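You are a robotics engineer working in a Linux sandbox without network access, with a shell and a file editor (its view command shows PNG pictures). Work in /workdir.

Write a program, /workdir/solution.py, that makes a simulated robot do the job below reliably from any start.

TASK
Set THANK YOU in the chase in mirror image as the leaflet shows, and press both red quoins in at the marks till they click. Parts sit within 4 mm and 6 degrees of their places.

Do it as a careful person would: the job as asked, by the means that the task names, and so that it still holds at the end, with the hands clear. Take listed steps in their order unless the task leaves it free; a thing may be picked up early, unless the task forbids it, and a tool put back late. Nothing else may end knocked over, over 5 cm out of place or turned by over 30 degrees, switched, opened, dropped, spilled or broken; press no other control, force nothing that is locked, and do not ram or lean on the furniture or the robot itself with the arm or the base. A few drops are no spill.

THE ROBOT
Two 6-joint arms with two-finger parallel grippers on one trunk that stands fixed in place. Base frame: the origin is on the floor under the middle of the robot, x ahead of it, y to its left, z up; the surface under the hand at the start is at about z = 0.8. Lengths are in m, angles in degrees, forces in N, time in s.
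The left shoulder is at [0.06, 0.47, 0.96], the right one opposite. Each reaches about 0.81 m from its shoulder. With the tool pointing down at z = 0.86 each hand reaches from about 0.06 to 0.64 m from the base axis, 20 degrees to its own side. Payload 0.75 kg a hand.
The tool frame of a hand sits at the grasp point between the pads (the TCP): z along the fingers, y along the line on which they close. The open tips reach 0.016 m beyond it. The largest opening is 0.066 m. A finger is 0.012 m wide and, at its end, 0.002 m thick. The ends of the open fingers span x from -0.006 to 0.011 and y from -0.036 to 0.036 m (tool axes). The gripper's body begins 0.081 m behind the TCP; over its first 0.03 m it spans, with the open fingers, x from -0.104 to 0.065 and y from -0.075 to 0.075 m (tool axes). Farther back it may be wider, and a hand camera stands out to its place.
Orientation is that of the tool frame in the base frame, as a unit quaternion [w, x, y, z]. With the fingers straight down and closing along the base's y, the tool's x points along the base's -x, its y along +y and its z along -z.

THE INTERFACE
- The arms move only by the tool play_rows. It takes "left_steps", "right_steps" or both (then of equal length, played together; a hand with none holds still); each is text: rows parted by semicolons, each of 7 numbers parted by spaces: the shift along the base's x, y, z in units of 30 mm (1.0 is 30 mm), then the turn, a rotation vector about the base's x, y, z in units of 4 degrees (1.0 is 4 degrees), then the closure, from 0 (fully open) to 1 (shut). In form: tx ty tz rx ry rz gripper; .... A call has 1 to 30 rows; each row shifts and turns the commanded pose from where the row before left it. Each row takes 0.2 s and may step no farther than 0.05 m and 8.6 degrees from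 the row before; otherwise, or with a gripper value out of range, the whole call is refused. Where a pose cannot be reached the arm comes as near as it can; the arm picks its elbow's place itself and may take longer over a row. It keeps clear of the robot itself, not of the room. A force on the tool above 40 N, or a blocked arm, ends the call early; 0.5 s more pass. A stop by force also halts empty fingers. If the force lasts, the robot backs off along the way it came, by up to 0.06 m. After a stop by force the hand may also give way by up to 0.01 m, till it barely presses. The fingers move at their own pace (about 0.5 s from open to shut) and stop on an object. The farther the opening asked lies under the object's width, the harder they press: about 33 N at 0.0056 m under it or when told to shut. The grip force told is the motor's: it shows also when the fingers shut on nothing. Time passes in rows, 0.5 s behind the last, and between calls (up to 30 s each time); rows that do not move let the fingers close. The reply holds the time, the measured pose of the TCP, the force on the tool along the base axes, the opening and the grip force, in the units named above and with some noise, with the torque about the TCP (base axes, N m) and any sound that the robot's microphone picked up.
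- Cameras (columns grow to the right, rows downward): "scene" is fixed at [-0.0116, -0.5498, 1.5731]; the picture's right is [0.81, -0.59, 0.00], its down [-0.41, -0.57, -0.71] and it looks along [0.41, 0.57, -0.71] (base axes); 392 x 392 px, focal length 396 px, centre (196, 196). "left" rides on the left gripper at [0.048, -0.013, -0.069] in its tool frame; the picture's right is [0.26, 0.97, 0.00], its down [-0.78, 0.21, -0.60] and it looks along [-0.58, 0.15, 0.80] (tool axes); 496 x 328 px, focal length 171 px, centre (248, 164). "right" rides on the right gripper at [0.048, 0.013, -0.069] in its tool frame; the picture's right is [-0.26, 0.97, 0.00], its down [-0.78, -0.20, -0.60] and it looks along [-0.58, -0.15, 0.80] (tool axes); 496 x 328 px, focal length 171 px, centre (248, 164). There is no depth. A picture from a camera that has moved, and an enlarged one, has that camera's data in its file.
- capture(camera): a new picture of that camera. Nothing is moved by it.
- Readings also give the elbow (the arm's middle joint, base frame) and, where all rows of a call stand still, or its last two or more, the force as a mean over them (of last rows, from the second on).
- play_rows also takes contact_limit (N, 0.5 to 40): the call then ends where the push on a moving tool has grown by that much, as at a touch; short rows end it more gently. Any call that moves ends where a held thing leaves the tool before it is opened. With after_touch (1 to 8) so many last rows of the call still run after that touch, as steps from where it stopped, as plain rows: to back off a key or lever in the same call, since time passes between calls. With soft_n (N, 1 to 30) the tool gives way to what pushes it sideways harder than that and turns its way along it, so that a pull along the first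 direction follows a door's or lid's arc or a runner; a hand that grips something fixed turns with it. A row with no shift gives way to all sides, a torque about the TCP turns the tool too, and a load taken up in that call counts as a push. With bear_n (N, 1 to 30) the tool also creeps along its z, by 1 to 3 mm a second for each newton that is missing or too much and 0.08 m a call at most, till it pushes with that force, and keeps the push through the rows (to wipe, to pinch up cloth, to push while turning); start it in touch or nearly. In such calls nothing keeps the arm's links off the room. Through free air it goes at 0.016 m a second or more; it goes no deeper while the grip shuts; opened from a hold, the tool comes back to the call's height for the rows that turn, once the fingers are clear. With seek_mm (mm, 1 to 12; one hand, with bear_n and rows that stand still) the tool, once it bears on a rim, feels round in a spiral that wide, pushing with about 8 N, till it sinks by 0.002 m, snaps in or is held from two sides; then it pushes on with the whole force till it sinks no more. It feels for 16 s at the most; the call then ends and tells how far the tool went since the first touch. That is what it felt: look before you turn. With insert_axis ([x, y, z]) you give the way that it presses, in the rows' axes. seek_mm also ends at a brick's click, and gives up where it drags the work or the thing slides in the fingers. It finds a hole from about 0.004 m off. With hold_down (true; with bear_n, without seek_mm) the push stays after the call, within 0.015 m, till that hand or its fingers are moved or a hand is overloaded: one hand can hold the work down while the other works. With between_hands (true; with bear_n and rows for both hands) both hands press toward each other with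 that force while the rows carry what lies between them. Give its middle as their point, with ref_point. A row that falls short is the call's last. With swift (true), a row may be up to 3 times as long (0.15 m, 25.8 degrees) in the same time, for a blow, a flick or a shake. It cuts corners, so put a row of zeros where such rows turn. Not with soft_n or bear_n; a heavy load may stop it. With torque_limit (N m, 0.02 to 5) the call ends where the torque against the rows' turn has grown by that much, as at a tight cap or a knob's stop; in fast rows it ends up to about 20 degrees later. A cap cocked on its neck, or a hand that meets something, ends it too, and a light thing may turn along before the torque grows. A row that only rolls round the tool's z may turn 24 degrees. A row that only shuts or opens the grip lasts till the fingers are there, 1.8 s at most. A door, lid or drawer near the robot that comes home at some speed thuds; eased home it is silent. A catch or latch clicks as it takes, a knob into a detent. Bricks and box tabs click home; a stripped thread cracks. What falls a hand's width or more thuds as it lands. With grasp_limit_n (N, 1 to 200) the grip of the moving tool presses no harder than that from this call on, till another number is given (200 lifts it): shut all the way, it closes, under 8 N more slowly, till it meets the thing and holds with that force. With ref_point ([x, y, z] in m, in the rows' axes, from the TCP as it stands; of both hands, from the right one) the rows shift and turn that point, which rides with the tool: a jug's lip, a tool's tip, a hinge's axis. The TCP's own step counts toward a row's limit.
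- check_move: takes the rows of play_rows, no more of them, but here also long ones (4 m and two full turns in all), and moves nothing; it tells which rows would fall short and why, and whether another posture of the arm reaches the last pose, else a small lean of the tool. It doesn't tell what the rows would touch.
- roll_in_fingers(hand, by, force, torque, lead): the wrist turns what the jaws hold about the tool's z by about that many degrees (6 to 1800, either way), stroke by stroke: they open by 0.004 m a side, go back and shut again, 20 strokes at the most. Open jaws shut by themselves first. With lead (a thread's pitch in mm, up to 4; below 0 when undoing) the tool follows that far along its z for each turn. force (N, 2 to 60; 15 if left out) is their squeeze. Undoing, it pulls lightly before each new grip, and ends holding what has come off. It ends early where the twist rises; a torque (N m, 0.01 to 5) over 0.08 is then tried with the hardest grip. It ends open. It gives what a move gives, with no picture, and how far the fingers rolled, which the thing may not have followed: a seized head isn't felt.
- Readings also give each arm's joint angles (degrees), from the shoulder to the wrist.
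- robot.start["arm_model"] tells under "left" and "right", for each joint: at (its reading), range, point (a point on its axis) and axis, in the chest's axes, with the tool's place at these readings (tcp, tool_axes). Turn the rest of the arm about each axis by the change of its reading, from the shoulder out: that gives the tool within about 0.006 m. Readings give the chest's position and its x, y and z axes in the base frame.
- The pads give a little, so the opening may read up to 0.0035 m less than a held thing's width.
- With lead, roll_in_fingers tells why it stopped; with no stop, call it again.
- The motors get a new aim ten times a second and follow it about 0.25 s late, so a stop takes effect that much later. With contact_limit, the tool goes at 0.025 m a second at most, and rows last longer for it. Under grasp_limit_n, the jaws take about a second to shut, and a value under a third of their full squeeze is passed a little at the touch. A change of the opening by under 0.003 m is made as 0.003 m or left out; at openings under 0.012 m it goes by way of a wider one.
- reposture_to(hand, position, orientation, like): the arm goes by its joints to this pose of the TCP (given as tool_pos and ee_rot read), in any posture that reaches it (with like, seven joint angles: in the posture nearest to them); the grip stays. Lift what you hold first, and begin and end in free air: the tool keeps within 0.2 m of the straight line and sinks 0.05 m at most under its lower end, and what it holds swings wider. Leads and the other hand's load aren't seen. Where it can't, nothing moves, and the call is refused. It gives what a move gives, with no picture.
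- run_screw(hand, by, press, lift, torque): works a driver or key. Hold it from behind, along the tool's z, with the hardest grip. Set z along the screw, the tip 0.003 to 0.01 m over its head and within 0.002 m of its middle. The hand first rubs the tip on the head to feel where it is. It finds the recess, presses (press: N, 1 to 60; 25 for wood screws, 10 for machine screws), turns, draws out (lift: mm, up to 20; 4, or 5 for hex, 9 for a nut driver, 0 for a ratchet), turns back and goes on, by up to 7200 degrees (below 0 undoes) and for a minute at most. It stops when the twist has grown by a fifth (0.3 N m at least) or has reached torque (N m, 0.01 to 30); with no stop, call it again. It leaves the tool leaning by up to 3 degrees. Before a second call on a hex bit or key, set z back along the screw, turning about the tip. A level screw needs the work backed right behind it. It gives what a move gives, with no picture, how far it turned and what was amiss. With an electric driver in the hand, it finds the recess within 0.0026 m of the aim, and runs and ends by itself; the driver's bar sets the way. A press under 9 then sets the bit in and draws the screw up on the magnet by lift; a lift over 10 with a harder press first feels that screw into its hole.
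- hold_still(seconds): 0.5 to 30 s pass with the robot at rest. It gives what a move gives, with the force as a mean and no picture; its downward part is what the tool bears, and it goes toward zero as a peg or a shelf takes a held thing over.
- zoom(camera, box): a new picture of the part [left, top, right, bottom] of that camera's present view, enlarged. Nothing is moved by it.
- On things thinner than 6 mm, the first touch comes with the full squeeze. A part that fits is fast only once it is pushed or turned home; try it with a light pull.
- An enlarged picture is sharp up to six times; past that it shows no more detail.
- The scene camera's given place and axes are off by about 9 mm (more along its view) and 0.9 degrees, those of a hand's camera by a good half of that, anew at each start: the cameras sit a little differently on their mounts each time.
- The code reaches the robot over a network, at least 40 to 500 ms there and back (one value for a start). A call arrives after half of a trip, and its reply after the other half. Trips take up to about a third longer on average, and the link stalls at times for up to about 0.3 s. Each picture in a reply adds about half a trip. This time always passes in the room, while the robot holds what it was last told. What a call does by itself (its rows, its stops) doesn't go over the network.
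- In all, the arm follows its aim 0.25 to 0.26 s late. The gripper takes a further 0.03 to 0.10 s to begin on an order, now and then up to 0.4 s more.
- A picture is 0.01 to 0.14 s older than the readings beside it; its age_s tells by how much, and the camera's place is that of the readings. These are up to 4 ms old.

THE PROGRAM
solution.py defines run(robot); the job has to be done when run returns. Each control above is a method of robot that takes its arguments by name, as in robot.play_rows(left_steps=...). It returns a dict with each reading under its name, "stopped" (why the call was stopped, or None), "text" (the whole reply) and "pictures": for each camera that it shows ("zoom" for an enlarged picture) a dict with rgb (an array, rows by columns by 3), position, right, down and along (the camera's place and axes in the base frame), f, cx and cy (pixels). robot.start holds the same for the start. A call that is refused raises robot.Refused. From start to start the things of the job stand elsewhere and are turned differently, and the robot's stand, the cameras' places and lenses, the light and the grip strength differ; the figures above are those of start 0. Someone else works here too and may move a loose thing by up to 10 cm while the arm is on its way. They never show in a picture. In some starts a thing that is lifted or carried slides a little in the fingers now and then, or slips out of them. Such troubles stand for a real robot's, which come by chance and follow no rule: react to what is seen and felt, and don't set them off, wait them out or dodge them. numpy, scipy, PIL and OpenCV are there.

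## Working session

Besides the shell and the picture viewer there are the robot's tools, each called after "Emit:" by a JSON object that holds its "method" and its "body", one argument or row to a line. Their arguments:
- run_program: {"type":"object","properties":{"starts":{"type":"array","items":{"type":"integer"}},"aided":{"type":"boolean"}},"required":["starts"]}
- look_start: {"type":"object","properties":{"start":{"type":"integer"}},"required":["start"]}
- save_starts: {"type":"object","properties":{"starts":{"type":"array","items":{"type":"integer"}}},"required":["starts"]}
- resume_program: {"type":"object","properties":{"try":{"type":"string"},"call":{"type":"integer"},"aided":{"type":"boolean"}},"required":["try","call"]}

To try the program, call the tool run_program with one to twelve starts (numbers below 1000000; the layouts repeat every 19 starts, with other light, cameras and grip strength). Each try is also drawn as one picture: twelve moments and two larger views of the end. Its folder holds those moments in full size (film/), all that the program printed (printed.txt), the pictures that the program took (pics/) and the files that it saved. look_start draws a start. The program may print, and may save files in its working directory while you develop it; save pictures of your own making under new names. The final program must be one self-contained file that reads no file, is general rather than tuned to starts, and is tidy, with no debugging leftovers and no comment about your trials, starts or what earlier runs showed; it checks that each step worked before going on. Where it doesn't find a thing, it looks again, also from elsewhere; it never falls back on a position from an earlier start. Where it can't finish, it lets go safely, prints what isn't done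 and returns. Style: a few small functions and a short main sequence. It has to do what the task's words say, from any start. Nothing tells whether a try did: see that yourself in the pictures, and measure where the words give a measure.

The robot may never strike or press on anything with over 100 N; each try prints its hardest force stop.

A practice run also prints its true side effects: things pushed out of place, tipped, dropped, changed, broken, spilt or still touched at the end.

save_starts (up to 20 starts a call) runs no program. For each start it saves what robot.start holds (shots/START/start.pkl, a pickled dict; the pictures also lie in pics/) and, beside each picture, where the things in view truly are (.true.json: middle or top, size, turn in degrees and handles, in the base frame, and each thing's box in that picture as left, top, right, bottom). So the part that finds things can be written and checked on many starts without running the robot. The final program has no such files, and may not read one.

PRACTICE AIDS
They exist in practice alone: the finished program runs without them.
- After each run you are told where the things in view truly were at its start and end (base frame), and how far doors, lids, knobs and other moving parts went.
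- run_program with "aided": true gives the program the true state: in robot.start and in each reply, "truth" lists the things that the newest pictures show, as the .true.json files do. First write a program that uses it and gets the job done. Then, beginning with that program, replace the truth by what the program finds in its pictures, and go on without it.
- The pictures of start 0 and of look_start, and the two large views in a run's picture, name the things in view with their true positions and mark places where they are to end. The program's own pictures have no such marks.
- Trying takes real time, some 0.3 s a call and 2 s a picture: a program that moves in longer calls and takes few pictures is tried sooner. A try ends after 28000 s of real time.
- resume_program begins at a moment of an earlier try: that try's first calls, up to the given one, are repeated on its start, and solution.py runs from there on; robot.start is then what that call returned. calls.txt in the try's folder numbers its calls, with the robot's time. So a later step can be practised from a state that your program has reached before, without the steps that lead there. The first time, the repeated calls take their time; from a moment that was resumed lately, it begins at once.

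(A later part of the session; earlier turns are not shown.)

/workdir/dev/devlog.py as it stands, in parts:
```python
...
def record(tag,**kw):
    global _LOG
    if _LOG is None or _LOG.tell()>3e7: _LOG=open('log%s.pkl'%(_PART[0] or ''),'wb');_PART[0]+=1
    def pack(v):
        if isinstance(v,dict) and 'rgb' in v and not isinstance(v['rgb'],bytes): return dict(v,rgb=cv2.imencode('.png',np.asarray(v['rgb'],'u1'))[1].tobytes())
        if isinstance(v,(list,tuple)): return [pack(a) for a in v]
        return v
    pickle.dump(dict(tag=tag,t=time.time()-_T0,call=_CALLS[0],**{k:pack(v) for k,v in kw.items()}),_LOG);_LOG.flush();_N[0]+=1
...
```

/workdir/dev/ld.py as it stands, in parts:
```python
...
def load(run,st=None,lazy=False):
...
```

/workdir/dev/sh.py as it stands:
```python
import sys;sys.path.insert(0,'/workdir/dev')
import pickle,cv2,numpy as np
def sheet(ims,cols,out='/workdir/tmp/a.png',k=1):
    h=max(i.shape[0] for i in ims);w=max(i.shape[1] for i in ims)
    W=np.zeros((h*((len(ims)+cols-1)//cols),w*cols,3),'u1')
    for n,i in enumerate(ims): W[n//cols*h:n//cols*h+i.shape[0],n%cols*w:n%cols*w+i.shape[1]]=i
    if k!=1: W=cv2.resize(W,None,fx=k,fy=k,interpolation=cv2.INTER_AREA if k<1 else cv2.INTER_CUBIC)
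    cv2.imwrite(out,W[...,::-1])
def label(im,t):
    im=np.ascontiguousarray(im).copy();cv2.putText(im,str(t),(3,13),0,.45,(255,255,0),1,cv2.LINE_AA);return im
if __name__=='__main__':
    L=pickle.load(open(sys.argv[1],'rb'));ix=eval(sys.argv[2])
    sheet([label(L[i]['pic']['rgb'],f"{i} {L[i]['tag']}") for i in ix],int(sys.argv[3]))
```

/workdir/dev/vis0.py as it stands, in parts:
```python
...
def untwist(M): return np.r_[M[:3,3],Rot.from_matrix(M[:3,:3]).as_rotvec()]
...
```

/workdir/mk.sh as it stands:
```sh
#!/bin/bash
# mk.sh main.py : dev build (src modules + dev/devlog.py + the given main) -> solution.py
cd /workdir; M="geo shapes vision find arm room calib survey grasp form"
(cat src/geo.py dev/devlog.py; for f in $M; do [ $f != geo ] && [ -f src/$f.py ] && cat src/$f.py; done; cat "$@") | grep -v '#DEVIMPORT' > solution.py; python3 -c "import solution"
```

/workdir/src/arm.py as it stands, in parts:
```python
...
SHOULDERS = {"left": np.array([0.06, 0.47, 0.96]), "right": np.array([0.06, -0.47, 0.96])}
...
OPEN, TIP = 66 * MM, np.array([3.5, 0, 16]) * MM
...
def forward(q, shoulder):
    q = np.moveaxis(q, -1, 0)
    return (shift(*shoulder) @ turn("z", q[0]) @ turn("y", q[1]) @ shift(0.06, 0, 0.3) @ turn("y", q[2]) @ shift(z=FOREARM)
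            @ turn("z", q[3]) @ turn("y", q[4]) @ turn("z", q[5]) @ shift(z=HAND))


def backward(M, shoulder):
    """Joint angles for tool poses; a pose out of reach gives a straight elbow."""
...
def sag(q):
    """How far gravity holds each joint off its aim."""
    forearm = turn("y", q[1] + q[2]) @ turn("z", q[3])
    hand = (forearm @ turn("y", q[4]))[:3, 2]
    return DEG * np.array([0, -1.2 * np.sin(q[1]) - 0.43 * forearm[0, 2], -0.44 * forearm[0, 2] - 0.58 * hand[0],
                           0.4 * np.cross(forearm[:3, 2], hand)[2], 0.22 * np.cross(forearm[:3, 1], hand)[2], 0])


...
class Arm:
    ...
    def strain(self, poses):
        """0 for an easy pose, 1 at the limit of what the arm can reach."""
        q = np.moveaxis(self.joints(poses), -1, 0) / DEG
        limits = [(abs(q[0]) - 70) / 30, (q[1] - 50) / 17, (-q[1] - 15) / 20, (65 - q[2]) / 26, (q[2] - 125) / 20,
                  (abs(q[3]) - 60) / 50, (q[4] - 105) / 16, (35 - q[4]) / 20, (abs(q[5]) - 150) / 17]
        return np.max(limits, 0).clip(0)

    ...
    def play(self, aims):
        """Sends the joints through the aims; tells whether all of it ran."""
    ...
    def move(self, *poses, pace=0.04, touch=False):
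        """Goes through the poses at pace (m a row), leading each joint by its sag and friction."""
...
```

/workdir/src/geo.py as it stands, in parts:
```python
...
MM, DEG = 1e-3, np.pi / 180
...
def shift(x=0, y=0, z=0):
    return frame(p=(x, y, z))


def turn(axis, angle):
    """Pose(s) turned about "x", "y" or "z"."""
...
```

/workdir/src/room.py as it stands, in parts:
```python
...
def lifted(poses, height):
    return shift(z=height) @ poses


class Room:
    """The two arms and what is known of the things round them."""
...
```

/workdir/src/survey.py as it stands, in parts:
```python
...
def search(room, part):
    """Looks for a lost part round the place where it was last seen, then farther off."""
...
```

```bash
cd /workdir
grep -n -A22 "stopped" runs/018_start117/notes.txt | grep -v -e "^[0-9]*-right" -e chest | head -24 | cut -c1-400; echo; grep -n -e ===== -e TROUBLE -e MISPL -e inserted -e slid -e " placed" runs/018_start115/notes.txt | sed -n 20,90p | cut -c1-150
```

```text
404: 1826 #558 stopped left time_s: 943.6
405-left_tool_pos: [0.3049, 0.1024, 0.8561]
406-left_ee_rot: [0.004, 0.903, 0.002, 0.43]
407-left_wrist_force: [-0.4, -2.7, 2.3]
408-left_ft_torque: [0.08, -0.03, 0.25]
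409-left_width: 0.0291
410-left_grip_force: 33.2
411-left_joint angles: [76.2, 24.7, 0.0, 114.1, -70.1, 53.2, -52.3]
412-left_elbow: [0.1031, 0.2961, 1.2081]
413-left hand out of reach, approached as far as the arm can: row 7 (row 7: the arm would meet the robot's body; short by 0.005 m and 0.0 degrees)
422-left joints allow a turn about the tool's z of: [120.0, 0.0]
425: 1826 #559 TROUBLE the left arm was stopped
426- 1832 #560 plan quoin left insert (0.820)
427- 1832 #560 travel left [0. 0. 0. 0. 0.]
428- 1836 #563 track quoin [-0.  -0.3 -0.2  0.2  0.   0. ] 0.587 gain [  1. -12. -11. -11. -19.] 
429- 1836 #564 track chase [0.1 0.  0.2 0.  0.1 0. ] 0.620 gain [1.] 
430: 1839 #565 stopped left time_s: 953.1
431-left_tool_pos: [0.3036, 0.1017, 0.8588]
432-left_ee_rot: [0.003, 0.898, 0.0, 0.439]
433-left_wrist_force: [0.6, -1.6, 2.7]
434-left_ft_torque: [0.11, -0.08, 0.23]
435-left_width: 0.0291
436-left_grip_force: 33.1
437-left_joint angles: [76.8, 24.8, 0.0, 114.1, -70.9, 54.3, -51.7]

193: 1201 #254 inserted H (0.000 0.070 0) rise 0.131 0.240 [-0.7  0.5  3.2  0.  -0.2 -0. ]
196: 1208 #259 placed H [ 0.1 -0.2 -0.   0.2 -0.6  0.5] 0.601 
197: 1208 #259 ===== A 6
210: 1245 #278 inserted A (0.000 0.070 0) rise 0.361 0.487 [-0.7  3.2  3.4 -0.  -0.2  0.5]
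213: 1252 #283 placed A [-0.2  3.4  0.  -0.4 -0.2  0.4] 0.530 
214: 1252 #283 ===== N 7
227: 1303 #302 inserted N (0.000 0.070 0) rise 0.129 0.256 [-0.3  2.9  3.2 -0.1  0.1  0.5]
230: 1310 #307 placed N [-0.5  2.8 -0.1 -0.1  0.1  0.4] 0.571 
231: 1310 #307 ===== K 8
244: 1349 #326 inserted K (0.000 0.070 0) rise 1.212 1.301 [-0.1  4.5  4.3  0.   0.2  0.2]
247: 1357 #331 placed K [-0.3  4.4 -0.1 -0.3  0.1  0.4] 0.555 
248: 1357 #331 ===== spacer 9
261: 1408 #351 inserted spacer (3.142 0.076 15) rise 0.216 0.501 [ 0.7 -1.2  3.2 -0.1  0.1  0.2]
262: 1425 #352 slid [ 2.9  0.4 -3.  -0.   0.2  0. ]
268: 1445 #362 placed spacer [-1.  -1.2  0.7  0.4 -0.3 -0.8] 0.639 
269: 1446 #362 ===== heart 10
283: 1484 #382 inserted heart (0.000 0.024 0) rise -0.012 0.347 [-0.5  1.2  3.2 -0.2 -0.5 -0. ]
286: 1491 #387 placed heart [-0.2  1.3  0.   0.  -0.5  0. ] 0.614 
287: 1491 #387 ===== Y 11
311: 1579 #424 inserted Y (0.000 0.024 0) rise 0.727 1.964 [ 1.2  4.6  4.4  0.7 -1.7  0.2]
314: 1587 #429 placed Y [-0.4  2.3 -0.2 -0.1 -0.3  0.8] 0.602 
315: 1587 #429 ===== O 12
328: 1633 #448 inserted O (0.000 0.024 0) rise -0.524 -0.071 [-0.4  1.7  2.7 -0.1 -0.9  0.3]
331: 1641 #453 placed O [-0.4  0.8  0.1 -0.7 -0.4 -2.7] 0.619 
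332: 1641 #453 ===== U 13
345: 1690 #472 inserted U (0.000 0.024 0) rise 1.113 1.385 [-0.5  1.8  4.2  0.1 -0.4  0.6]
348: 1698 #477 placed U [-0.3  2.5 -0.  -0.1  0.1  0.3] 0.548 
349: 1698 #477 ===== heart 14
362: 1754 #496 inserted heart (0.000 0.024 0) rise 1.351 1.661 [ 0.2  4.3  4.5 -0.1  0.6 -0.1]
365: 1762 #501 placed heart [ 0.3  4.1 -0.  -0.3 -0.3  0.6] 0.535 
366: 1762 #501 ===== spacer 15
379: 1799 #521 inserted spacer (0 0.029 15) rise -0.024 0.554 [ 0.2  0.6  3.2  0.1 -0.3 -0.3]
380: 1811 #522 slid [ 2.4  0.7 -2.7  0.  -0.1 -0.1]
386: 1832 #532 placed spacer [-1.1 -5.5  5.4 90.7  0.3  0.2] 0.672 MISPLACED
387: 1832 #532 ===== border 16
399: 1879 #551 inserted border (0 0.007 15) rise 9.758 10.320 [ 1.6 -3.1 12.7 -1.1  0.2 -0.9]
400: 1885 #552 TROUBLE the border part did not go in
414: 1936 #574 inserted border (0 0.007 15) rise 8.763 14.197 [-3.6 -8.5 12.8 -1.6  2.2 -0. ]
415: 1944 #575 TROUBLE the border part did not go in
422: 1964 #585 inserted border (0 0.007 15) rise 8.267 12.135 [-2.9 -7.4 11.7 -1.1  1.6 -0. ]
423: 1970 #586 TROUBLE the border part did not go in
430: 1989 #596 inserted border (0 0.007 15) rise 7.048 11.606 [-3.5 -6.6 11.1 -1.3  1.9 -0.3]
431: 1995 #597 TROUBLE the border part did not go in
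438: 2012 #607 inserted border (0 0.007 15) rise 5.855 8.231 [-3.3 -4.   9.4 -1.2  0.8  0.3]
439: 2019 #608 TROUBLE the border part did not go in
446: 2034 #618 inserted border (0 0.007 15) rise -2.796 5.959 [-2.5 -0.3  4.7 -0.8  3.6  0.6]
447: 2046 #619 slid [-3.5 -3.7 -1.7 -0.1  0.1  0.1]
453: 2059 #629 placed border [ 0.9 -5.3  0.5  1.4  0.1 -0.3] 0.537 
454: 2059 #629 ===== blue 17
467: 2099 #649 inserted blue (0 0.012 15) rise -0.413 -0.292 [ 0.2  2.4  2.1  0.3 -0.1 -0.3]
468: 2109 #650 slid [ 3.7 -2.6 -2.   0.1  0.   0.3]
474: 2124 #660 placed blue [-0.7 -7.5 -0.3  1.6  1.   0.3] 0.663 MISPLACED
475: 2124 #660 ===== quoin 18
488: 2152 #680 inserted quoin (1.571 0 0) rise 18.344 20.097 [ 5.5  1.9 22.2  2.3 -1.3 -0.4]
489: 2158 #681 TROUBLE the quoin part did not go in
496: 2177 #691 inserted quoin (1.571 0 0) rise 10.137 11.136 [ 5.1  0.1 13.6  0.9 -0.9 -0.6]
497: 2184 #692 TROUBLE the quoin part did not go in
504: 2199 #702 inserted quoin (1.571 0 0) rise 8.462 9.293 [ 3.6  0.3 11.9 -1.2 -0.6  0.1]
505: 2205 #703 TROUBLE the quoin part did not go in
512: 2221 #713 inserted quoin (1.571 0 0) rise 8.701 8.916 [ 1.1  1.1 11.8 -0.  -0.2 -0.1]
513: 2226 #714 TROUBLE the quoin part did not go in
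520: 2243 #724 inserted quoin (1.571 0 0) rise 7.901 8.576 [ 2.7  0.9 11.2 -1.5 -0.3  0.2]
521: 2249 #725 TROUBLE the quoin part did not go in
528: 2262 #735 inserted quoin (1.571 0 0) rise 7.788 8.279 [ 0.4  1.3 11.  -0.  -0.6  0.1]
529: 2267 #736 TROUBLE the quoin part did not go in
536: 2282 #746 inserted quoin (1.571 0 0) rise 7.349 7.903 [ 0.8  2.4 10.6  0.3 -0.5  0.1]
537: 2287 #747 TROUBLE the quoin part did not go in
544: 2300 #757 inserted quoin (1.571 0 0) rise 7.325 7.919 [ 0.4  3.4 10.6 -0.9 -0.4 -0.1]
545: 2305 #758 TROUBLE the quoin part did not go in
552: 2319 #768 inserted quoin (1.571 0 0) rise 6.690 7.204 [ 0.6  4.2  9.9  0.6 -0.4  0.2]
553: 2325 #769 TROUBLE the quoin part did not go in
```

```bash
cd /workdir && cat > dev/e10.py <<'E'
import re
def run(robot):
    room=Room(robot);out=[]
    for arm in room.arms[:1]:
      for z in (.83,.95):
        for y in (-.1,0,.1,.2,.3,.42):
          for tilt in (0,25,50):
            for roll in (0,90,180):
                R=turn('y',np.pi-tilt*DEG)@turn('z',roll*DEG);P=[shift(x,y,z)@R for x in np.arange(.42,.135,-.01)]
                s=arm.strain(np.array(P))
                rows=[];prev=arm.aim
                for p in P:
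                    rows.append(' '.join('%.5f'%v for v in [*(p[:3,3]-prev[:3,3])/.03,*untwist(p@inv(prev))[3:]/DEG/4,0]));prev=p
                try: t=robot.check_move(left_steps=';'.join(rows))['text']
                except robot.Refused as e: t='refused '+str(e)
                out.append((z,y,tilt,roll,t,s))
    record('probe',out=out);print(out[7][4][:1500])
E
./mk.sh dev/e10.py; grep -n -A200 "===== border 16" runs/018_start114/notes.txt | grep -v -e "^[0-9]*-right" -e "^[0-9]*-left_" -e chest -e travel| head -70 | cut -c1-200
```

```text
480: 1985 #594 ===== border 16
481- 1987 #594 plan border right hand_over (inf 2.989)
483- 1993 #597 track border [-0.5  0.4 -0.1 -0.  -0.2  0.1] 0.561 gain [0.] 
484- 1996 #599 clasp border 23.600 [ 0.6  1.2  3.5 -0.1  0.1 -0.1]
485- 1999 #600 TROUBLE the fingers missed the border part
486- 2001 #600 plan border right hand_over (inf 3.012)
488- 2005 #603 track border [ 0.2  0.5  0.6 -0.1  0.3  0.1] 0.553 gain [0.] 
489- 2008 #605 clasp border 23.600 [ 0.2  1.1  1.9 -0.1  0.3  0.2]
490- 2011 #606 TROUBLE the fingers missed the border part
491- 2012 #606 plan border right hand_over (inf 2.989)
493- 2016 #609 track border [ 0.6 -0.2  0.9  0.1  0.3  0.1] 0.524 gain [-1.] 
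494- 2020 #611 clasp border 23.600 [ 0.2  1.   1.9 -0.4  0.2 -0.3]
495- 2023 #612 TROUBLE the fingers missed the border part
496- 2025 #612 plan border right hand_over (inf 2.999)
498- 2029 #615 track border [-0.1  0.6  0.3 -0.2 -0.2  0. ] 0.541 gain [0.] 
499- 2032 #617 clasp border 23.600 [-0.8 -0.3  0.9  0.1  0.1  0.2]
500- 2034 #618 TROUBLE the fingers missed the border part
501- 2037 #618 plan border right hand_over (inf 3.015)
503- 2040 #621 track border [ 0.1 -0.4 -0.5  0.1 -0.5  0.1] 0.523 gain [2.] 
504- 2043 #623 clasp border 23.600 [ 0.9  1.4  1.2 -0.3  0.3 -0.2]
505- 2045 #624 TROUBLE the fingers missed the border part
506- 2047 #624 plan border right hand_over (inf 3.027)
508- 2050 #627 track border [ 0.   0.   0.7  0.  -0.4  0. ] 0.548 gain [-0.] 
509- 2053 #629 clasp border 23.600 [ 0.3 -0.5  0.8 -0.1 -0.  -0. ]
510- 2056 #630 TROUBLE the fingers missed the border part
511- 2058 #630 plan border right hand_over (inf 3.019)
513- 2061 #633 track border [ 0.1  0.4 -0.8 -0.1 -0.4  0.1] 0.540 gain [0.] 
514- 2064 #635 clasp border 23.600 [-0.   0.4 -0.5 -0.1 -0.1 -0.1]
515- 2068 #636 TROUBLE the fingers missed the border part
516- 2070 #636 plan border right hand_over (inf 3.004)
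518- 2073 #639 track border [ 0.4 -0.1  0.3 -0.  -0.1  0. ] 0.514 gain [2.] 
519- 2076 #641 clasp border 23.600 [0.2 1.2 1.1 0.1 0.3 0.1]
520- 2079 #642 TROUBLE the fingers missed the border part
521- 2081 #642 plan border right hand_over (inf 3.042)
523- 2084 #645 track border [-0.2  0.1  0.5  0.  -0.6  0. ] 0.537 gain [0.] 
524- 2087 #647 clasp border 23.600 [ 0.5 -0.1  0.9  0.1  0.2  0.2]
525- 2090 #648 TROUBLE the fingers missed the border part
526- 2093 #648 plan border right hand_over (inf 3.016)
528- 2096 #651 track border [-0.3 -0.1 -0.4  0.1 -0.3  0. ] 0.539 gain [-0.] 
529- 2099 #653 clasp border 23.600 [ 1.   0.7  0.8  0.1  0.2 -0. ]
530- 2102 #654 TROUBLE the fingers missed the border part
531- 2104 #654 plan border right hand_over (inf 3.020)
533- 2106 #657 track border [-0.1  0.1 -0.1 -0.   0.3  0. ] 0.543 gain [-0.] 
534- 2109 #659 clasp border 23.600 [ 1.  -0.6  0.3  0.  -0.1  0. ]
535- 2112 #660 TROUBLE the fingers missed the border part
536- 2113 #660 plan border right hand_over (inf 3.075)
538- 2116 #663 track border [ 0.4 -0.2 -0.7  0.  -0.3  0. ] 0.504 gain [0.] 
539- 2119 #665 clasp border 23.600 [ 0.   0.4  1.7 -0.3  0.2 -0. ]
540- 2121 #666 TROUBLE the fingers missed the border part
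541- 2123 #666 plan border right hand_over (inf 3.012)
543- 2125 #669 track border [-0.9 -0.1  0.1  0.1  0.   0. ] 0.552 gain [-1.] 
544- 2128 #671 clasp border 23.600 [ 0.3  0.6  1.  -0.2  0.1  0.1]
545- 2131 #672 TROUBLE the fingers missed the border part
546- 2132 #672 plan border right hand_over (inf 2.990)
548- 2135 #675 track border [-0.3  0.2 -0.1 -0.   0.2 -0. ] 0.565 gain [0.] 
549- 2138 #677 clasp border 23.600 [ 0.7  1.2  1.5 -0.2  0.2  0.2]
550- 2140 #678 TROUBLE the fingers missed the border part
551- 2140 #678 Traceback (most recent call last):
552-  File "solution.py", line 1652, in run
553-    fill(room,slot)
554-    ~~~~^^^^^^^^^^^
555-  File "solution.py", line 1630, in fill
556-    raise Failure(f"no {slot.kind} part got to its place")
557-<run_path>.Failure: no border part got to its place
558-
561- 2146 #682 track chase [-0.  -0.3  0.1  0.2 -0.   0.4] 0.695 gain [-2.] 
563- 2150 #686 track chase [ 0.5  0.9 -0.2  0.3 -0.1 -0.5] 0.714 gain [1.] 
```

Emit:
{"method": "run_program", "body": {
  "starts": [117]
}}

```text
start 117: the program ran to its end; ended at 19 s after 108 calls; force stops 0; side effects: none; picture: runs/024_start117/film.png
truly, at the start (base frame, m): printing chase middle [0.388, 0.067, 0.809], turned -91.0 degrees; letter t block middle [0.496, 0.455, 0.819], turned 169.0 degrees; letter h block middle [0.497, 0.394, 0.816], turned 160.0 degrees; letter a block middle [0.378, 0.533, 0.817], turned 58.0 degrees; letter n block middle [0.456, 0.512, 0.82], turned -19.0 degrees; letter k block middle [0.455, 0.336, 0.82], turned -139.0 degrees; heart block middle [0.324, 0.219, 0.82], turned -119.0 degrees; letter y block middle [0.266, 0.328, 0.817], turned -71.0 degrees; letter o block middle [0.38, 0.292,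 0.82], turned -64.0 degrees; letter u block middle [0.377, 0.377, 0.82], turned 77.0 degrees; heart block middle [0.358, 0.474, 0.82], turned -75.0 degrees; long side stick middle [0.283, -0.144, 0.817], turned -92.0 degrees; long side stick middle [0.367, -0.274, 0.817], turned -5.0 degrees; diamond border middle [0.377, -0.154, 0.82], turned -5.0 degrees; diamond border middle [0.36, -0.353, 0.82], turned -5.0 degrees; pale spacer stick middle [0.38, -0.114, 0.817], turned -5.0 degrees
truly, at the end (base frame, m): printing chase middle [0.388, 0.067, 0.809], turned -91.0 degrees; letter t block middle [0.496, 0.455, 0.819], turned 169.0 degrees; letter h block middle [0.497, 0.394, 0.816], turned 160.0 degrees; letter a block middle [0.378, 0.533, 0.817], turned 58.0 degrees; letter n block middle [0.456, 0.512, 0.82], turned -19.0 degrees; letter k block middle [0.455, 0.336, 0.82], turned -139.0 degrees; heart block middle [0.324, 0.219, 0.82], turned -119.0 degrees; letter y block middle [0.266, 0.328, 0.817], turned -71.0 degrees; letter o block middle [0.38, 0.292, 0.82], turned -64.0 degrees; letter u block middle [0.377, 0.377, 0.82], turned 77.0 degrees; heart block middle [0.358, 0.474, 0.82], turned -75.0 degrees; long side stick middle [0.283, -0.144, 0.817], turned -92.0 degrees; long side stick middle [0.367, -0.274, 0.817], turned -5.0 degrees; diamond border middle [0.377, -0.154, 0.82], turned -5.0 degrees; diamond border middle [0.36, -0.353, 0.82], turned -5.0 degrees; pale spacer stick middle [0.38, -0.114, 0.817], turned -5.0 degrees
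left hand would fall short: row 1, 2, 3, 4, 5, 6, 7, 8, 9, 10, 11, 12, 13, 14, 15, 16, 17, 18, 19, 20, 21, 22, 23, 24, 25, 26, 27, 28, 29 (row 1: the arm would meet the other arm; short by 0.253 m and 59.0 degrees; no clear posture reaches the last pose from here)
```

```bash
cd /workdir && sed -i 's/room=Room(robot);out=\[\]/room=Room(robot);out=[];room.arms[1].move(shift(.25,-.5,1.05)@turn("y",np.pi));room.arms[0].move(shift(.42,.15,1.0)@turn("y",np.pi))/' dev/e10.py && ./mk.sh dev/e10.py; sed -n 1,75p src/shapes.py; sed -n 130,175p src/shapes.py
```

```text
from geo import *  #DEVIMPORT


# ---------------------------------------------------------------- what the things look like

def arc(x, y, radius, start, end):
    return [(x + radius * np.cos(a), y + radius * np.sin(a)) for a in np.linspace(start, end, 9) * DEG]


def mirrored(half):
    return half + [(-x, y) for x, y in half[::-1]]


def rectangle(x, y, a, b):
    return [(x - a, y - b), (x + a, y - b), (x + a, y + b), (x - a, y + b)]


GLYPHS = {  # block width and the outlines on its face, in mm
    "T": (25, [mirrored([(2.7, -15.1), (2.7, 9.7), (10.5, 9.7), (10.5, 15.1)])]),
    "H": (26, [mirrored([(5.6, -2.8), (5.6, -15.1), (11.1, -15.1), (11.1, 15.1), (5.6, 15.1), (5.6, 2.8)])]),
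    "A": (28, [mirrored([(5, -9.3), (6.9, -15.1), (12.2, -15.1), (3.4, 15.1)]), [(0, 6.9), (3.5, -4), (-3.5, -4)]]),
    "N": (27, [[(-11.6, 15.1), (-6.1, 15.1), (-6.1, -5.2), (5.5, 15.1), (11.6, 15.1),
                (11.6, -15.1), (6.1, -15.1), (6.1, 5.2), (-5.5, -15.1), (-11.6, -15.1)]]),
    "K": (26, [[(11.1, 15.1), (11.1, -15.1), (5.5, -15.1), (5.5, -5.9), (2, -1.8), (-5.1, -15.1),
                (-11.1, -15.1), (-1.7, 3), (-11.1, 15.1), (-3.9, 15.1), (5.5, 3), (5.5, 15.1)]]),
    "Y": (27, [mirrored([(2.8, -15.1), (2.8, -2.4), (11.7, 15.1), (5.6, 15.1), (0.1, 4.2)])]),
    "O": (27, [arc(0, 3.55, r, 0, 180) + arc(0, -3.55, r, 180, 360) for r in (11.6, 6.1)]),
    "U": (26, [[(-11.1, 15.1)] + arc(0, -4, 11.1, 180, 360) + [(11.1, 15.1), (5.6, 15.1)]
               + arc(0, -4, 5.6, 360, 180) + [(-5.6, 15.1)]]),
    "heart": (26, [mirrored([(0.1, -11.5)] + arc(5.5, 4.05, 5.65, -37, 168))]),
}
COLOUR_BOUNDS = {  # soft planes in the logarithms of red/green, green/blue and brightness
    "wood": [(38, -3, -1.8, -5.5), (-42, 48, 1.9, -2.7), (-4, -28, 0.3, 23)],
    "ink": [(58, -56, -4, 4.3), (-26, -40, -0.5, 16.6), (-27, 44, -0.1, 3.1)],
    "red": [(23, -26, 0.9, -3.5), (-1, 44, 2.1, 4)],
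    "brown": [(64, -62, -3.9, 3.8), (-45, 21, 1.1, 12.2), (16, 42, 3.8, -4.4)],
    "pale": [(68, 10, 7, -2.1), (-40, -37, -6.1, 17.2), (-46, 50, 3.6, -2.1), (25, -31, -0.2, 6.9)],
    "blue": [(-26, 32, 2.2, 8.3), (-1, -40, -1.5, -4.3)],
    "iron": [(30, 0, 0, 4), (-30, 0, 0, 4), (0, 25, 0, 5.5), (0, -25, 0, 5.5), (0, 0, -8, 2)],
    "table": [(40, 0, 0, -1), (-20, 20, 0, 4), (0, 15, 2, -1)],
    "paper": [(-40, -40, 0, 7), (0, 0, 10, -4)],
    "mat": [(-100, 0, 0, -1), (0, 50, 0, 1)],
    "steel": [(0, 0, 0, 0.3)],
}
COLOURS = [*COLOUR_BOUNDS, "type"]  # type is wood, ink or red


class Shape:
    """A rigid thing as boxes, with points sampled on its edges and on its faces (sizes given in mm)."""

    def __init__(self, step):
        self.step, self.boxes = step, []
        self.edges = np.zeros((0, 4, 3))  # place, direction, the normals of both faces
        self.skin = np.zeros((0, 2, 3))  # place, normal
        self.colour = np.zeros(0, int)

    def edge(self, a, b, normal, other):
        a, b = np.array(a, float), np.array(b, float)
        count = int(norm(b - a) / self.step + 0.6)
        rows = [[(a + (b - a) * (i + 0.5) / count) * MM, (b - a) / norm(b - a), normal, other] for i in range(count)]
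        self.edges = np.concatenate([self.edges, np.reshape(rows, (-1, 4, 3))])

    def face(self, lo, hi, normal, colour, step):
        counts = np.maximum(np.round(abs(np.array(hi) - lo) / step), 1)
        grid = itertools.product(*[a + (b - a) * (np.arange(n) + 0.5) / n for a, b, n in zip(lo, hi, counts)])
        rows = np.array([[np.array(p) * MM, normal] for p in grid])
        self.skin = np.concatenate([self.skin, rows])
        self.colour = np.r_[self.colour, [COLOURS.index(colour)] * len(rows)]

    def box(self, lo, hi, colour, top=1.2):
        ends, axes = np.array([lo, hi], float), np.eye(3)
        self.boxes.append(ends * MM)
        for i, a in itertools.product(range(3), (0, 1)):
            side, j = ends.copy(), (i + 1) % 3
            side[:, i] = ends[a, i]
        shape.face((x - 20, -85.5, 18), (x + 20, -81.5, 18), up, "iron", 2.7)
    shape.pattern([rectangle(x, -83.5, 20, 3) for x in (-34, 34)], 18, "red")
    for outline, foot, way in [(rectangle(0, 0, 92, 89.5), 0, 1), (rectangle(0, 0, 80, 77.5), FLOOR, -1)]:
        for a, b in zip(np.array(outline), np.roll(outline, -1, 0)):
            out = way * np.cross([*(b - a), 0], up) / norm(b - a)
            shape.edge((*a, 18), (*b, 18), up, up)
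            shape.edge((*a, foot), (*b, foot), out, out)
            for z, normal in [(0, 4 * out), (18, -4 * out)] * (way > 0):  # the table beside the frame
                shape.face((*a, z) + 3 * out, (*b, z) + 3 * out, normal, "table", 5)
    return shape


def leaflet_shape():
    """The lower part of the leaflet's face, with its foot along x."""
    shape, up = Shape(8), (0, 0, 1)
    shape.boxes.append(np.array([(-225, 0, -120), (225, 300, 0)]) * MM)
    shape.face((-205, 2, 0), (205, 26, 0), up, "paper", 12)
    shape.face((-205, -7, 4), (205, -7, 4), up, "table", 12)
    for a, b in [((-210, 0), (210, 0)), ((-210, 0), (-210, 90)), ((210, 0), (210, 90))]:
        shape.edge((*a, 0), (*b, 0), up, up)
    return shape


def fingers_shape():
    """The outline of the open fingers as their camera sees it, in the tool's axes."""
    shape, seen = Shape(3), (0.45, 0, -0.9)
    for side in (-1, 1):
        for ends in [((8.5, 35.3, 15), (14.3, 48.5, -14)), ((7.4, 33.2, 16), (-0.4, 33.2, 16)), ((-1.8, 33.3, 15), (-12, 36, -14))]:
            shape.edge(*np.multiply(ends, (1, side, 1)), seen, seen)
        shape.face((0, side * 34, -10), (7, side * 34, 13), seen, "iron", 3)
    shape.boxes.append(np.array([(-12, -48, -14), (14, 48, 16)]) * MM)
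    return shape


SHAPES = {name: solid(width, 34, BODY, "wood", 3, 0.9).pattern(outlines, 22.5, "red" if name == "heart" else "ink")
          for name, (width, outlines) in GLYPHS.items()}
SHAPES.update(
    side=solid(154, 13, 18, "brown", 4.5), spacer=solid(132, 10, 18, "pale", 4.5), blue=solid(132, 13, 18, "blue", 4.5),
    border=solid(132, 13, BODY, "wood", 4.5, 0.6).pattern(
        [[(x - 4.8, 0), (x, -4.8), (x + 4.8, 0), (x, 4.8)] for x in range(-60, 61, 12)], 22.3, "ink"),
    quoin=solid(50, 14.5, 15.3, "steel", 3).box((-14.7, -5.4, 15.3), (14.7, 5.4, 34.3), "red"),
    block=solid(26.5, 34, 21, "type", 3), stick=solid(132, 13, 21, "type", 4.5),
    mat=solid(206, 321, 8, "mat", 10), clutter=solid(200, 400, 75, "type", 50),
    chase=chase_shape(), leaflet=leaflet_shape(), fingers=fingers_shape())
```

Emit:
{"method": "run_program", "body": {
  "starts": [117]
}}

```text
start 117: the program ran to its end; ended at 26 s after 110 calls; force stops 0; side effects: none; picture: runs/025_start117/film.png
truly, at the start (base frame, m): printing chase middle [0.388, 0.067, 0.809], turned -91.0 degrees; letter t block middle [0.496, 0.455, 0.819], turned 169.0 degrees; letter h block middle [0.497, 0.394, 0.816], turned 160.0 degrees; letter a block middle [0.378, 0.533, 0.817], turned 58.0 degrees; letter n block middle [0.456, 0.512, 0.82], turned -19.0 degrees; letter k block middle [0.455, 0.336, 0.82], turned -139.0 degrees; heart block middle [0.324, 0.219, 0.82], turned -119.0 degrees; letter y block middle [0.266, 0.328, 0.817], turned -71.0 degrees; letter o block middle [0.38, 0.292, 0.82], turned -64.0 degrees; letter u block middle [0.377, 0.377, 0.82], turned 77.0 degrees; heart block middle [0.358, 0.474, 0.82], turned -75.0 degrees;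 long side stick middle [0.283, -0.144, 0.817], turned -92.0 degrees; long side stick middle [0.367, -0.274, 0.817], turned -5.0 degrees; diamond border middle [0.377, -0.154, 0.82], turned -5.0 degrees; diamond border middle [0.36, -0.353, 0.82], turned -5.0 degrees; pale spacer stick middle [0.38, -0.114, 0.817], turned -5.0 degrees
truly, at the end (base frame, m): printing chase middle [0.388, 0.067, 0.809], turned -91.0 degrees; letter t block middle [0.496, 0.455, 0.819], turned 169.0 degrees; letter h block middle [0.497, 0.394, 0.816], turned 160.0 degrees; letter a block middle [0.378, 0.533, 0.817], turned 58.0 degrees; letter n block middle [0.456, 0.512, 0.82], turned -19.0 degrees; letter k block middle [0.455, 0.336, 0.82], turned -139.0 degrees; heart block middle [0.324, 0.219, 0.82], turned -119.0 degrees; letter y block middle [0.266, 0.328, 0.817], turned -71.0 degrees; letter o block middle [0.38, 0.292, 0.82], turned -64.0 degrees; letter u block middle [0.377, 0.377, 0.82], turned 77.0 degrees; heart block middle [0.358, 0.474, 0.82], turned -75.0 degrees; long side stick middle [0.283, -0.144, 0.817], turned -92.0 degrees; long side stick middle [0.367, -0.274, 0.817], turned -5.0 degrees; diamond border middle [0.377, -0.154, 0.82], turned -5.0 degrees; diamond border middle [0.36, -0.353, 0.82], turned -5.0 degrees; pale spacer stick middle [0.38, -0.114, 0.817], turned -5.0 degrees
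left hand would fall short: row 1, 2, 14, 15, 16, 17, 18, 19, 20, 21, 22, 23, 24, 25, 26, 27, 28, 29 (row 1: joint 2 at its end (1 is at the shoulder); short by 0.019 m and 6.0 degrees; no clear posture reaches the last pose from here)
```

```bash
cd /workdir && cat > dev/t_body.py <<'E'
from ld import *
import re
out=load(25,117)[-1]['out'];X=np.arange(.42,.135,-.01)
for z,y,tilt,roll,t,s in out:
    m=re.search(r'short: row ([\d, ]+) \(row \d+: ([^;]*)',t)
    if not m: print(z,y,tilt,roll,'ok', 'strain>1 from',X[s>1][:1]);continue
    rows=[int(a) for a in m[1].split(',')];x=X[rows[0]-1]
    print(z,y,tilt,roll,'x=%.2f wrist %.3f'%(x,x-.2*np.sin(tilt*DEG)),len(rows),m[2][-22:],X[s>1][:1])
E
python3 dev/t_body.py | awk '{printf "%s%s", $0, (NR%2?" | ":"\n")}'
```

```text
0.83 -0.1 0 0 x=0.42 wrist 0.420 22 the arm is stretched [ 0.42] | 0.83 -0.1 0 90 x=0.42 wrist 0.420 25 the arm is stretched [ 0.42]
0.83 -0.1 0 180 x=0.42 wrist 0.420 29 the arm is stretched [ 0.42] | 0.83 -0.1 25 0 x=0.42 wrist 0.335 14 (1 is at the shoulder) [ 0.42]
0.83 -0.1 25 90 x=0.42 wrist 0.335 18 (1 is at the shoulder) [ 0.42] | 0.83 -0.1 25 180 x=0.42 wrist 0.335 29 (1 is at the shoulder) [ 0.42]
0.83 -0.1 50 0 x=0.42 wrist 0.267 16 (1 is at the shoulder) [ 0.42] | 0.83 -0.1 50 90 x=0.42 wrist 0.267 18 (1 is at the shoulder) [ 0.42]
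0.83 -0.1 50 180 x=0.42 wrist 0.267 29 (1 is at the shoulder) [ 0.42] | 0.83 0 0 0 x=0.18 wrist 0.180 5  meet the robot's body [ 0.42]
0.83 0 0 90 x=0.21 wrist 0.210 8  meet the robot's body [ 0.42] | 0.83 0 0 180 x=0.42 wrist 0.420 29 (1 is at the shoulder) [ 0.42]
0.83 0 25 0 x=0.19 wrist 0.105 6  meet the robot's body [] | 0.83 0 25 90 x=0.23 wrist 0.145 10  meet the robot's body []
0.83 0 25 180 x=0.42 wrist 0.335 29 (1 is at the shoulder) [] | 0.83 0 50 0 x=0.27 wrist 0.117 14  meet the robot's body []
0.83 0 50 90 x=0.29 wrist 0.137 16  meet the robot's body [] | 0.83 0 50 180 x=0.42 wrist 0.267 29 (1 is at the shoulder) []
0.83 0.1 0 0 x=0.18 wrist 0.180 5  meet the robot's body [] | 0.83 0.1 0 90 x=0.21 wrist 0.210 8  meet the robot's body []
0.83 0.1 0 180 x=0.42 wrist 0.420 29 (1 is at the shoulder) [] | 0.83 0.1 25 0 x=0.19 wrist 0.105 6  meet the robot's body []
0.83 0.1 25 90 x=0.23 wrist 0.145 10  meet the robot's body [] | 0.83 0.1 25 180 x=0.42 wrist 0.335 29 (1 is at the shoulder) []
0.83 0.1 50 0 x=0.27 wrist 0.117 14  meet the robot's body [ 0.14] | 0.83 0.1 50 90 x=0.29 wrist 0.137 16  meet the robot's body [ 0.14]
0.83 0.1 50 180 x=0.42 wrist 0.267 29 (1 is at the shoulder) [ 0.14] | 0.83 0.2 0 0 x=0.18 wrist 0.180 5  meet the robot's body []
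0.83 0.2 0 90 x=0.21 wrist 0.210 8  meet the robot's body [] | 0.83 0.2 0 180 x=0.42 wrist 0.420 29 (1 is at the shoulder) []
0.83 0.2 25 0 x=0.19 wrist 0.105 6  meet the robot's body [] | 0.83 0.2 25 90 x=0.23 wrist 0.145 10  meet the robot's body []
0.83 0.2 25 180 x=0.42 wrist 0.335 29 (1 is at the shoulder) [] | 0.83 0.2 50 0 x=0.27 wrist 0.117 14  meet the robot's body [ 0.16]
0.83 0.2 50 90 x=0.29 wrist 0.137 16  meet the robot's body [ 0.16] | 0.83 0.2 50 180 x=0.42 wrist 0.267 29 (1 is at the shoulder) [ 0.16]
0.83 0.3 0 0 x=0.18 wrist 0.180 5  meet the robot's body [ 0.21] | 0.83 0.3 0 90 x=0.21 wrist 0.210 8  meet the robot's body [ 0.21]
0.83 0.3 0 180 x=0.42 wrist 0.420 29 (1 is at the shoulder) [ 0.21] | 0.83 0.3 25 0 x=0.19 wrist 0.105 6  meet the robot's body [ 0.30]
0.83 0.3 25 90 x=0.23 wrist 0.145 10  meet the robot's body [ 0.30] | 0.83 0.3 25 180 x=0.42 wrist 0.335 29 (1 is at the shoulder) [ 0.30]
0.83 0.3 50 0 x=0.27 wrist 0.117 14  meet the robot's body [ 0.42] | 0.83 0.3 50 90 x=0.29 wrist 0.137 16  meet the robot's body [ 0.42]
0.83 0.3 50 180 x=0.33 wrist 0.177 20  meet the robot's body [ 0.42] | 0.83 0.42 0 0 x=0.19 wrist 0.190 6  meet the robot's body [ 0.28]
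0.83 0.42 0 90 x=0.22 wrist 0.220 9  meet the robot's body [ 0.28] | 0.83 0.42 0 180 x=0.42 wrist 0.420 29 (1 is at the shoulder) [ 0.42]
0.83 0.42 25 0 x=0.24 wrist 0.155 11  meet the robot's body [ 0.42] | 0.83 0.42 25 90 x=0.26 wrist 0.175 13  meet the robot's body [ 0.42]
0.83 0.42 25 180 x=0.42 wrist 0.335 29 (1 is at the shoulder) [ 0.42] | 0.83 0.42 50 0 x=0.28 wrist 0.127 15  meet the robot's body [ 0.42]
0.83 0.42 50 90 x=0.29 wrist 0.137 16  meet the robot's body [ 0.42] | 0.83 0.42 50 180 x=0.42 wrist 0.267 29 (1 is at the shoulder) [ 0.42]
0.95 -0.1 0 0 x=0.42 wrist 0.420 27 the arm is stretched [ 0.42] | 0.95 -0.1 0 90 x=0.42 wrist 0.420 26 the arm is stretched [ 0.42]
0.95 -0.1 0 180 x=0.42 wrist 0.420 29 the arm is stretched [ 0.42] | 0.95 -0.1 25 0 x=0.42 wrist 0.335 15 the arm is stretched [ 0.42]
0.95 -0.1 25 90 x=0.42 wrist 0.335 16 the arm is stretched [ 0.42] | 0.95 -0.1 25 180 x=0.42 wrist 0.335 29 (1 is at the shoulder) [ 0.42]
0.95 -0.1 50 0 x=0.42 wrist 0.267 4 the arm is stretched [ 0.42] | 0.95 -0.1 50 90 x=0.42 wrist 0.267 5 the arm is stretched [ 0.42]
0.95 -0.1 50 180 x=0.42 wrist 0.267 29 (1 is at the shoulder) [ 0.42] | 0.95 0 0 0 x=0.42 wrist 0.420 3 the arm is stretched [ 0.42]
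0.95 0 0 90 x=0.42 wrist 0.420 3 the arm is stretched [ 0.42] | 0.95 0 0 180 x=0.42 wrist 0.420 29 (1 is at the shoulder) [ 0.42]
0.95 0 25 0 ok strain>1 from [] | 0.95 0 25 90 ok strain>1 from []
0.95 0 25 180 x=0.42 wrist 0.335 29 (1 is at the shoulder) [] | 0.95 0 50 0 ok strain>1 from []
0.95 0 50 90 ok strain>1 from [] | 0.95 0 50 180 x=0.42 wrist 0.267 29 (1 is at the shoulder) []
0.95 0.1 0 0 ok strain>1 from [] | 0.95 0.1 0 90 ok strain>1 from []
0.95 0.1 0 180 x=0.42 wrist 0.420 29 (1 is at the shoulder) [] | 0.95 0.1 25 0 ok strain>1 from []
0.95 0.1 25 90 ok strain>1 from [] | 0.95 0.1 25 180 x=0.42 wrist 0.335 29 (1 is at the shoulder) []
0.95 0.1 50 0 ok strain>1 from [ 0.14] | 0.95 0.1 50 90 ok strain>1 from [ 0.14]
0.95 0.1 50 180 x=0.42 wrist 0.267 29 (1 is at the shoulder) [ 0.14] | 0.95 0.2 0 0 ok strain>1 from []
0.95 0.2 0 90 ok strain>1 from [] | 0.95 0.2 0 180 x=0.42 wrist 0.420 29 (1 is at the shoulder) []
0.95 0.2 25 0 ok strain>1 from [] | 0.95 0.2 25 90 ok strain>1 from []
0.95 0.2 25 180 x=0.42 wrist 0.335 29 (1 is at the shoulder) [] | 0.95 0.2 50 0 ok strain>1 from [ 0.16]
0.95 0.2 50 90 ok strain>1 from [ 0.16] | 0.95 0.2 50 180 x=0.42 wrist 0.267 29 (1 is at the shoulder) [ 0.16]
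0.95 0.3 0 0 ok strain>1 from [] | 0.95 0.3 0 90 ok strain>1 from []
0.95 0.3 0 180 x=0.42 wrist 0.420 29 (1 is at the shoulder) [] | 0.95 0.3 25 0 ok strain>1 from []
0.95 0.3 25 90 ok strain>1 from [] | 0.95 0.3 25 180 x=0.42 wrist 0.335 29 (1 is at the shoulder) []
0.95 0.3 50 0 ok strain>1 from [ 0.33] | 0.95 0.3 50 90 ok strain>1 from [ 0.33]
0.95 0.3 50 180 x=0.42 wrist 0.267 29 (1 is at the shoulder) [ 0.33] | 0.95 0.42 0 0 ok strain>1 from [ 0.21]
0.95 0.42 0 90 x=0.14 wrist 0.140 1  meet the robot's body [ 0.21] | 0.95 0.42 0 180 x=0.42 wrist 0.420 29 (1 is at the shoulder) [ 0.42]
0.95 0.42 25 0 x=0.15 wrist 0.065 2  meet the robot's body [ 0.30] | 0.95 0.42 25 90 x=0.15 wrist 0.065 2  meet the robot's body [ 0.30]
0.95 0.42 25 180 x=0.42 wrist 0.335 29 (1 is at the shoulder) [ 0.30] | 0.95 0.42 50 0 x=0.21 wrist 0.057 8  meet the robot's body [ 0.42]
0.95 0.42 50 90 x=0.22 wrist 0.067 9  meet the robot's body [ 0.42] | 0.95 0.42 50 180 x=0.42 wrist 0.267 29 (1 is at the shoulder) [ 0.42]
```

```bash
cd /workdir && cat > dev/e11.py <<'E'
STIFF=np.array([.75,5,4.1,.18,.65,.18])/DEG
def run(robot):
    room=Room(robot);arm=room.arms[0];room.arms[1].move(shift(.25,-.5,1.05)@turn("y",np.pi));arm.opening=0
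    for az,tilt in [(-50,0),(-50,35),(10,30),(-110,30)]:
        R=turn('z',az*DEG)@turn('y',np.pi-tilt*DEG)@turn('z',150*DEG);P=shift(.388,.067,.808)@R@shift(*-TIP)
        arm.move(lifted(P,.06));arm.move(lifted(P,.015),pace=.01)
        for d in range(8,-30,-3):
            arm.move(lifted(P,d*MM),pace=.01,touch=True)
            if (arm.pose-P)[2,3]>d*MM+.004: break
        q0=arm.q;J=np.array([(forward(q0+1e-5*e,arm.shoulder)-forward(q0,arm.shoulder))@np.r_[TIP,1] for e in np.eye(6)])[:,:3]/1e-5
        for F in [(0,0,-6),(0,0,-12),(0,0,-18),(3,0,-18),(0,3,-18),(-3,0,-18),(0,-3,-18),(0,0,-24),(0,0,-12)]:
            ok=arm.play([q0+sag(q0)+J@F/STIFF]*4);r=arm.reply
            record('press',q=arm.q,aim=backward(arm.aim,arm.shoulder),F=r['left_wrist_force'],M=r['left_ft_torque'],want=F,tip=(forward(arm.q,arm.shoulder)-forward(q0,arm.shoulder))@np.r_[TIP,1])
            if not ok: break
        arm.move(lifted(P,.06))
E
./mk.sh dev/e11.py
cat > dev/t_stiff2.py <<'E'
from ld import *
L=[l for l in load(int(sys.argv[1]),117) if l['tag']=='press'];S=SHOULDERS['left'];T=[];D=[]
for l in L:
    q=l['q'];P=forward(q,S);J=np.array([np.r_[(forward(q+1e-5*e,S)-P)[:3,3],untwist(forward(q+1e-5*e,S)@inv(P))[3:]] for e in np.eye(6)])/1e-5
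    T.append(-J@np.r_[l['F'],l['M']]);D.append((l['aim']-q-sag(q))/DEG);print(l['want'],l['F'],l['tip'][:3]/MM,D[-1],T[-1])
T,D=np.array(T),np.array(D)
for j in range(6): print(j,np.polyfit(D[:,j],T[:,j],1),np.corrcoef(D[:,j],T[:,j])[0,1])
E
```

```text
(no output)
```

Emit:
{"method": "run_program", "body": {
  "starts": [117]
}}

```text
start 117: the program ran to its end; ended at 130 s after 69 calls; force stops 0; side effects: none; picture: runs/026_start117/film.png
truly, at the start (base frame, m): printing chase middle [0.388, 0.067, 0.809], turned -91.0 degrees; letter t block middle [0.496, 0.455, 0.819], turned 169.0 degrees; letter h block middle [0.497, 0.394, 0.816], turned 160.0 degrees; letter a block middle [0.378, 0.533, 0.817], turned 58.0 degrees; letter n block middle [0.456, 0.512, 0.82], turned -19.0 degrees; letter k block middle [0.455, 0.336, 0.82], turned -139.0 degrees; heart block middle [0.324, 0.219, 0.82], turned -119.0 degrees; letter y block middle [0.266, 0.328, 0.817], turned -71.0 degrees; letter o block middle [0.38, 0.292, 0.82], turned -64.0 degrees; letter u block middle [0.377, 0.377, 0.82], turned 77.0 degrees; heart block middle [0.358, 0.474, 0.82], turned -75.0 degrees; long side stick middle [0.283, -0.144, 0.817], turned -92.0 degrees; long side stick middle [0.367, -0.274, 0.817], turned -5.0 degrees; diamond border middle [0.377, -0.154, 0.82], turned -5.0 degrees; diamond border middle [0.36, -0.353, 0.82], turned -5.0 degrees; pale spacer stick middle [0.38, -0.114, 0.817], turned -5.0 degrees
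truly, at the end (base frame, m): printing chase middle [0.388, 0.068, 0.809], turned -91.0 degrees; letter t block middle [0.496, 0.455, 0.819], turned 169.0 degrees; letter h block middle [0.497, 0.394, 0.816], turned 160.0 degrees; letter a block middle [0.378, 0.533, 0.817], turned 58.0 degrees; letter n block middle [0.456, 0.512, 0.82], turned -19.0 degrees; letter k block middle [0.455, 0.336, 0.82], turned -139.0 degrees; heart block middle [0.324, 0.219, 0.82], turned -119.0 degrees; letter y block middle [0.266, 0.328, 0.817], turned -71.0 degrees; letter o block middle [0.38, 0.292, 0.82], turned -64.0 degrees; letter u block middle [0.377, 0.377, 0.82], turned 77.0 degrees; heart block middle [0.358, 0.474, 0.82], turned -75.0 degrees; long side stick middle [0.283, -0.144, 0.817], turned -92.0 degrees; long side stick middle [0.367, -0.274, 0.817], turned -5.0 degrees; diamond border middle [0.377, -0.154, 0.82], turned -5.0 degrees; diamond border middle [0.36, -0.353, 0.82], turned -5.0 degrees; pale spacer stick middle [0.38, -0.114, 0.817], turned -5.0 degrees
```

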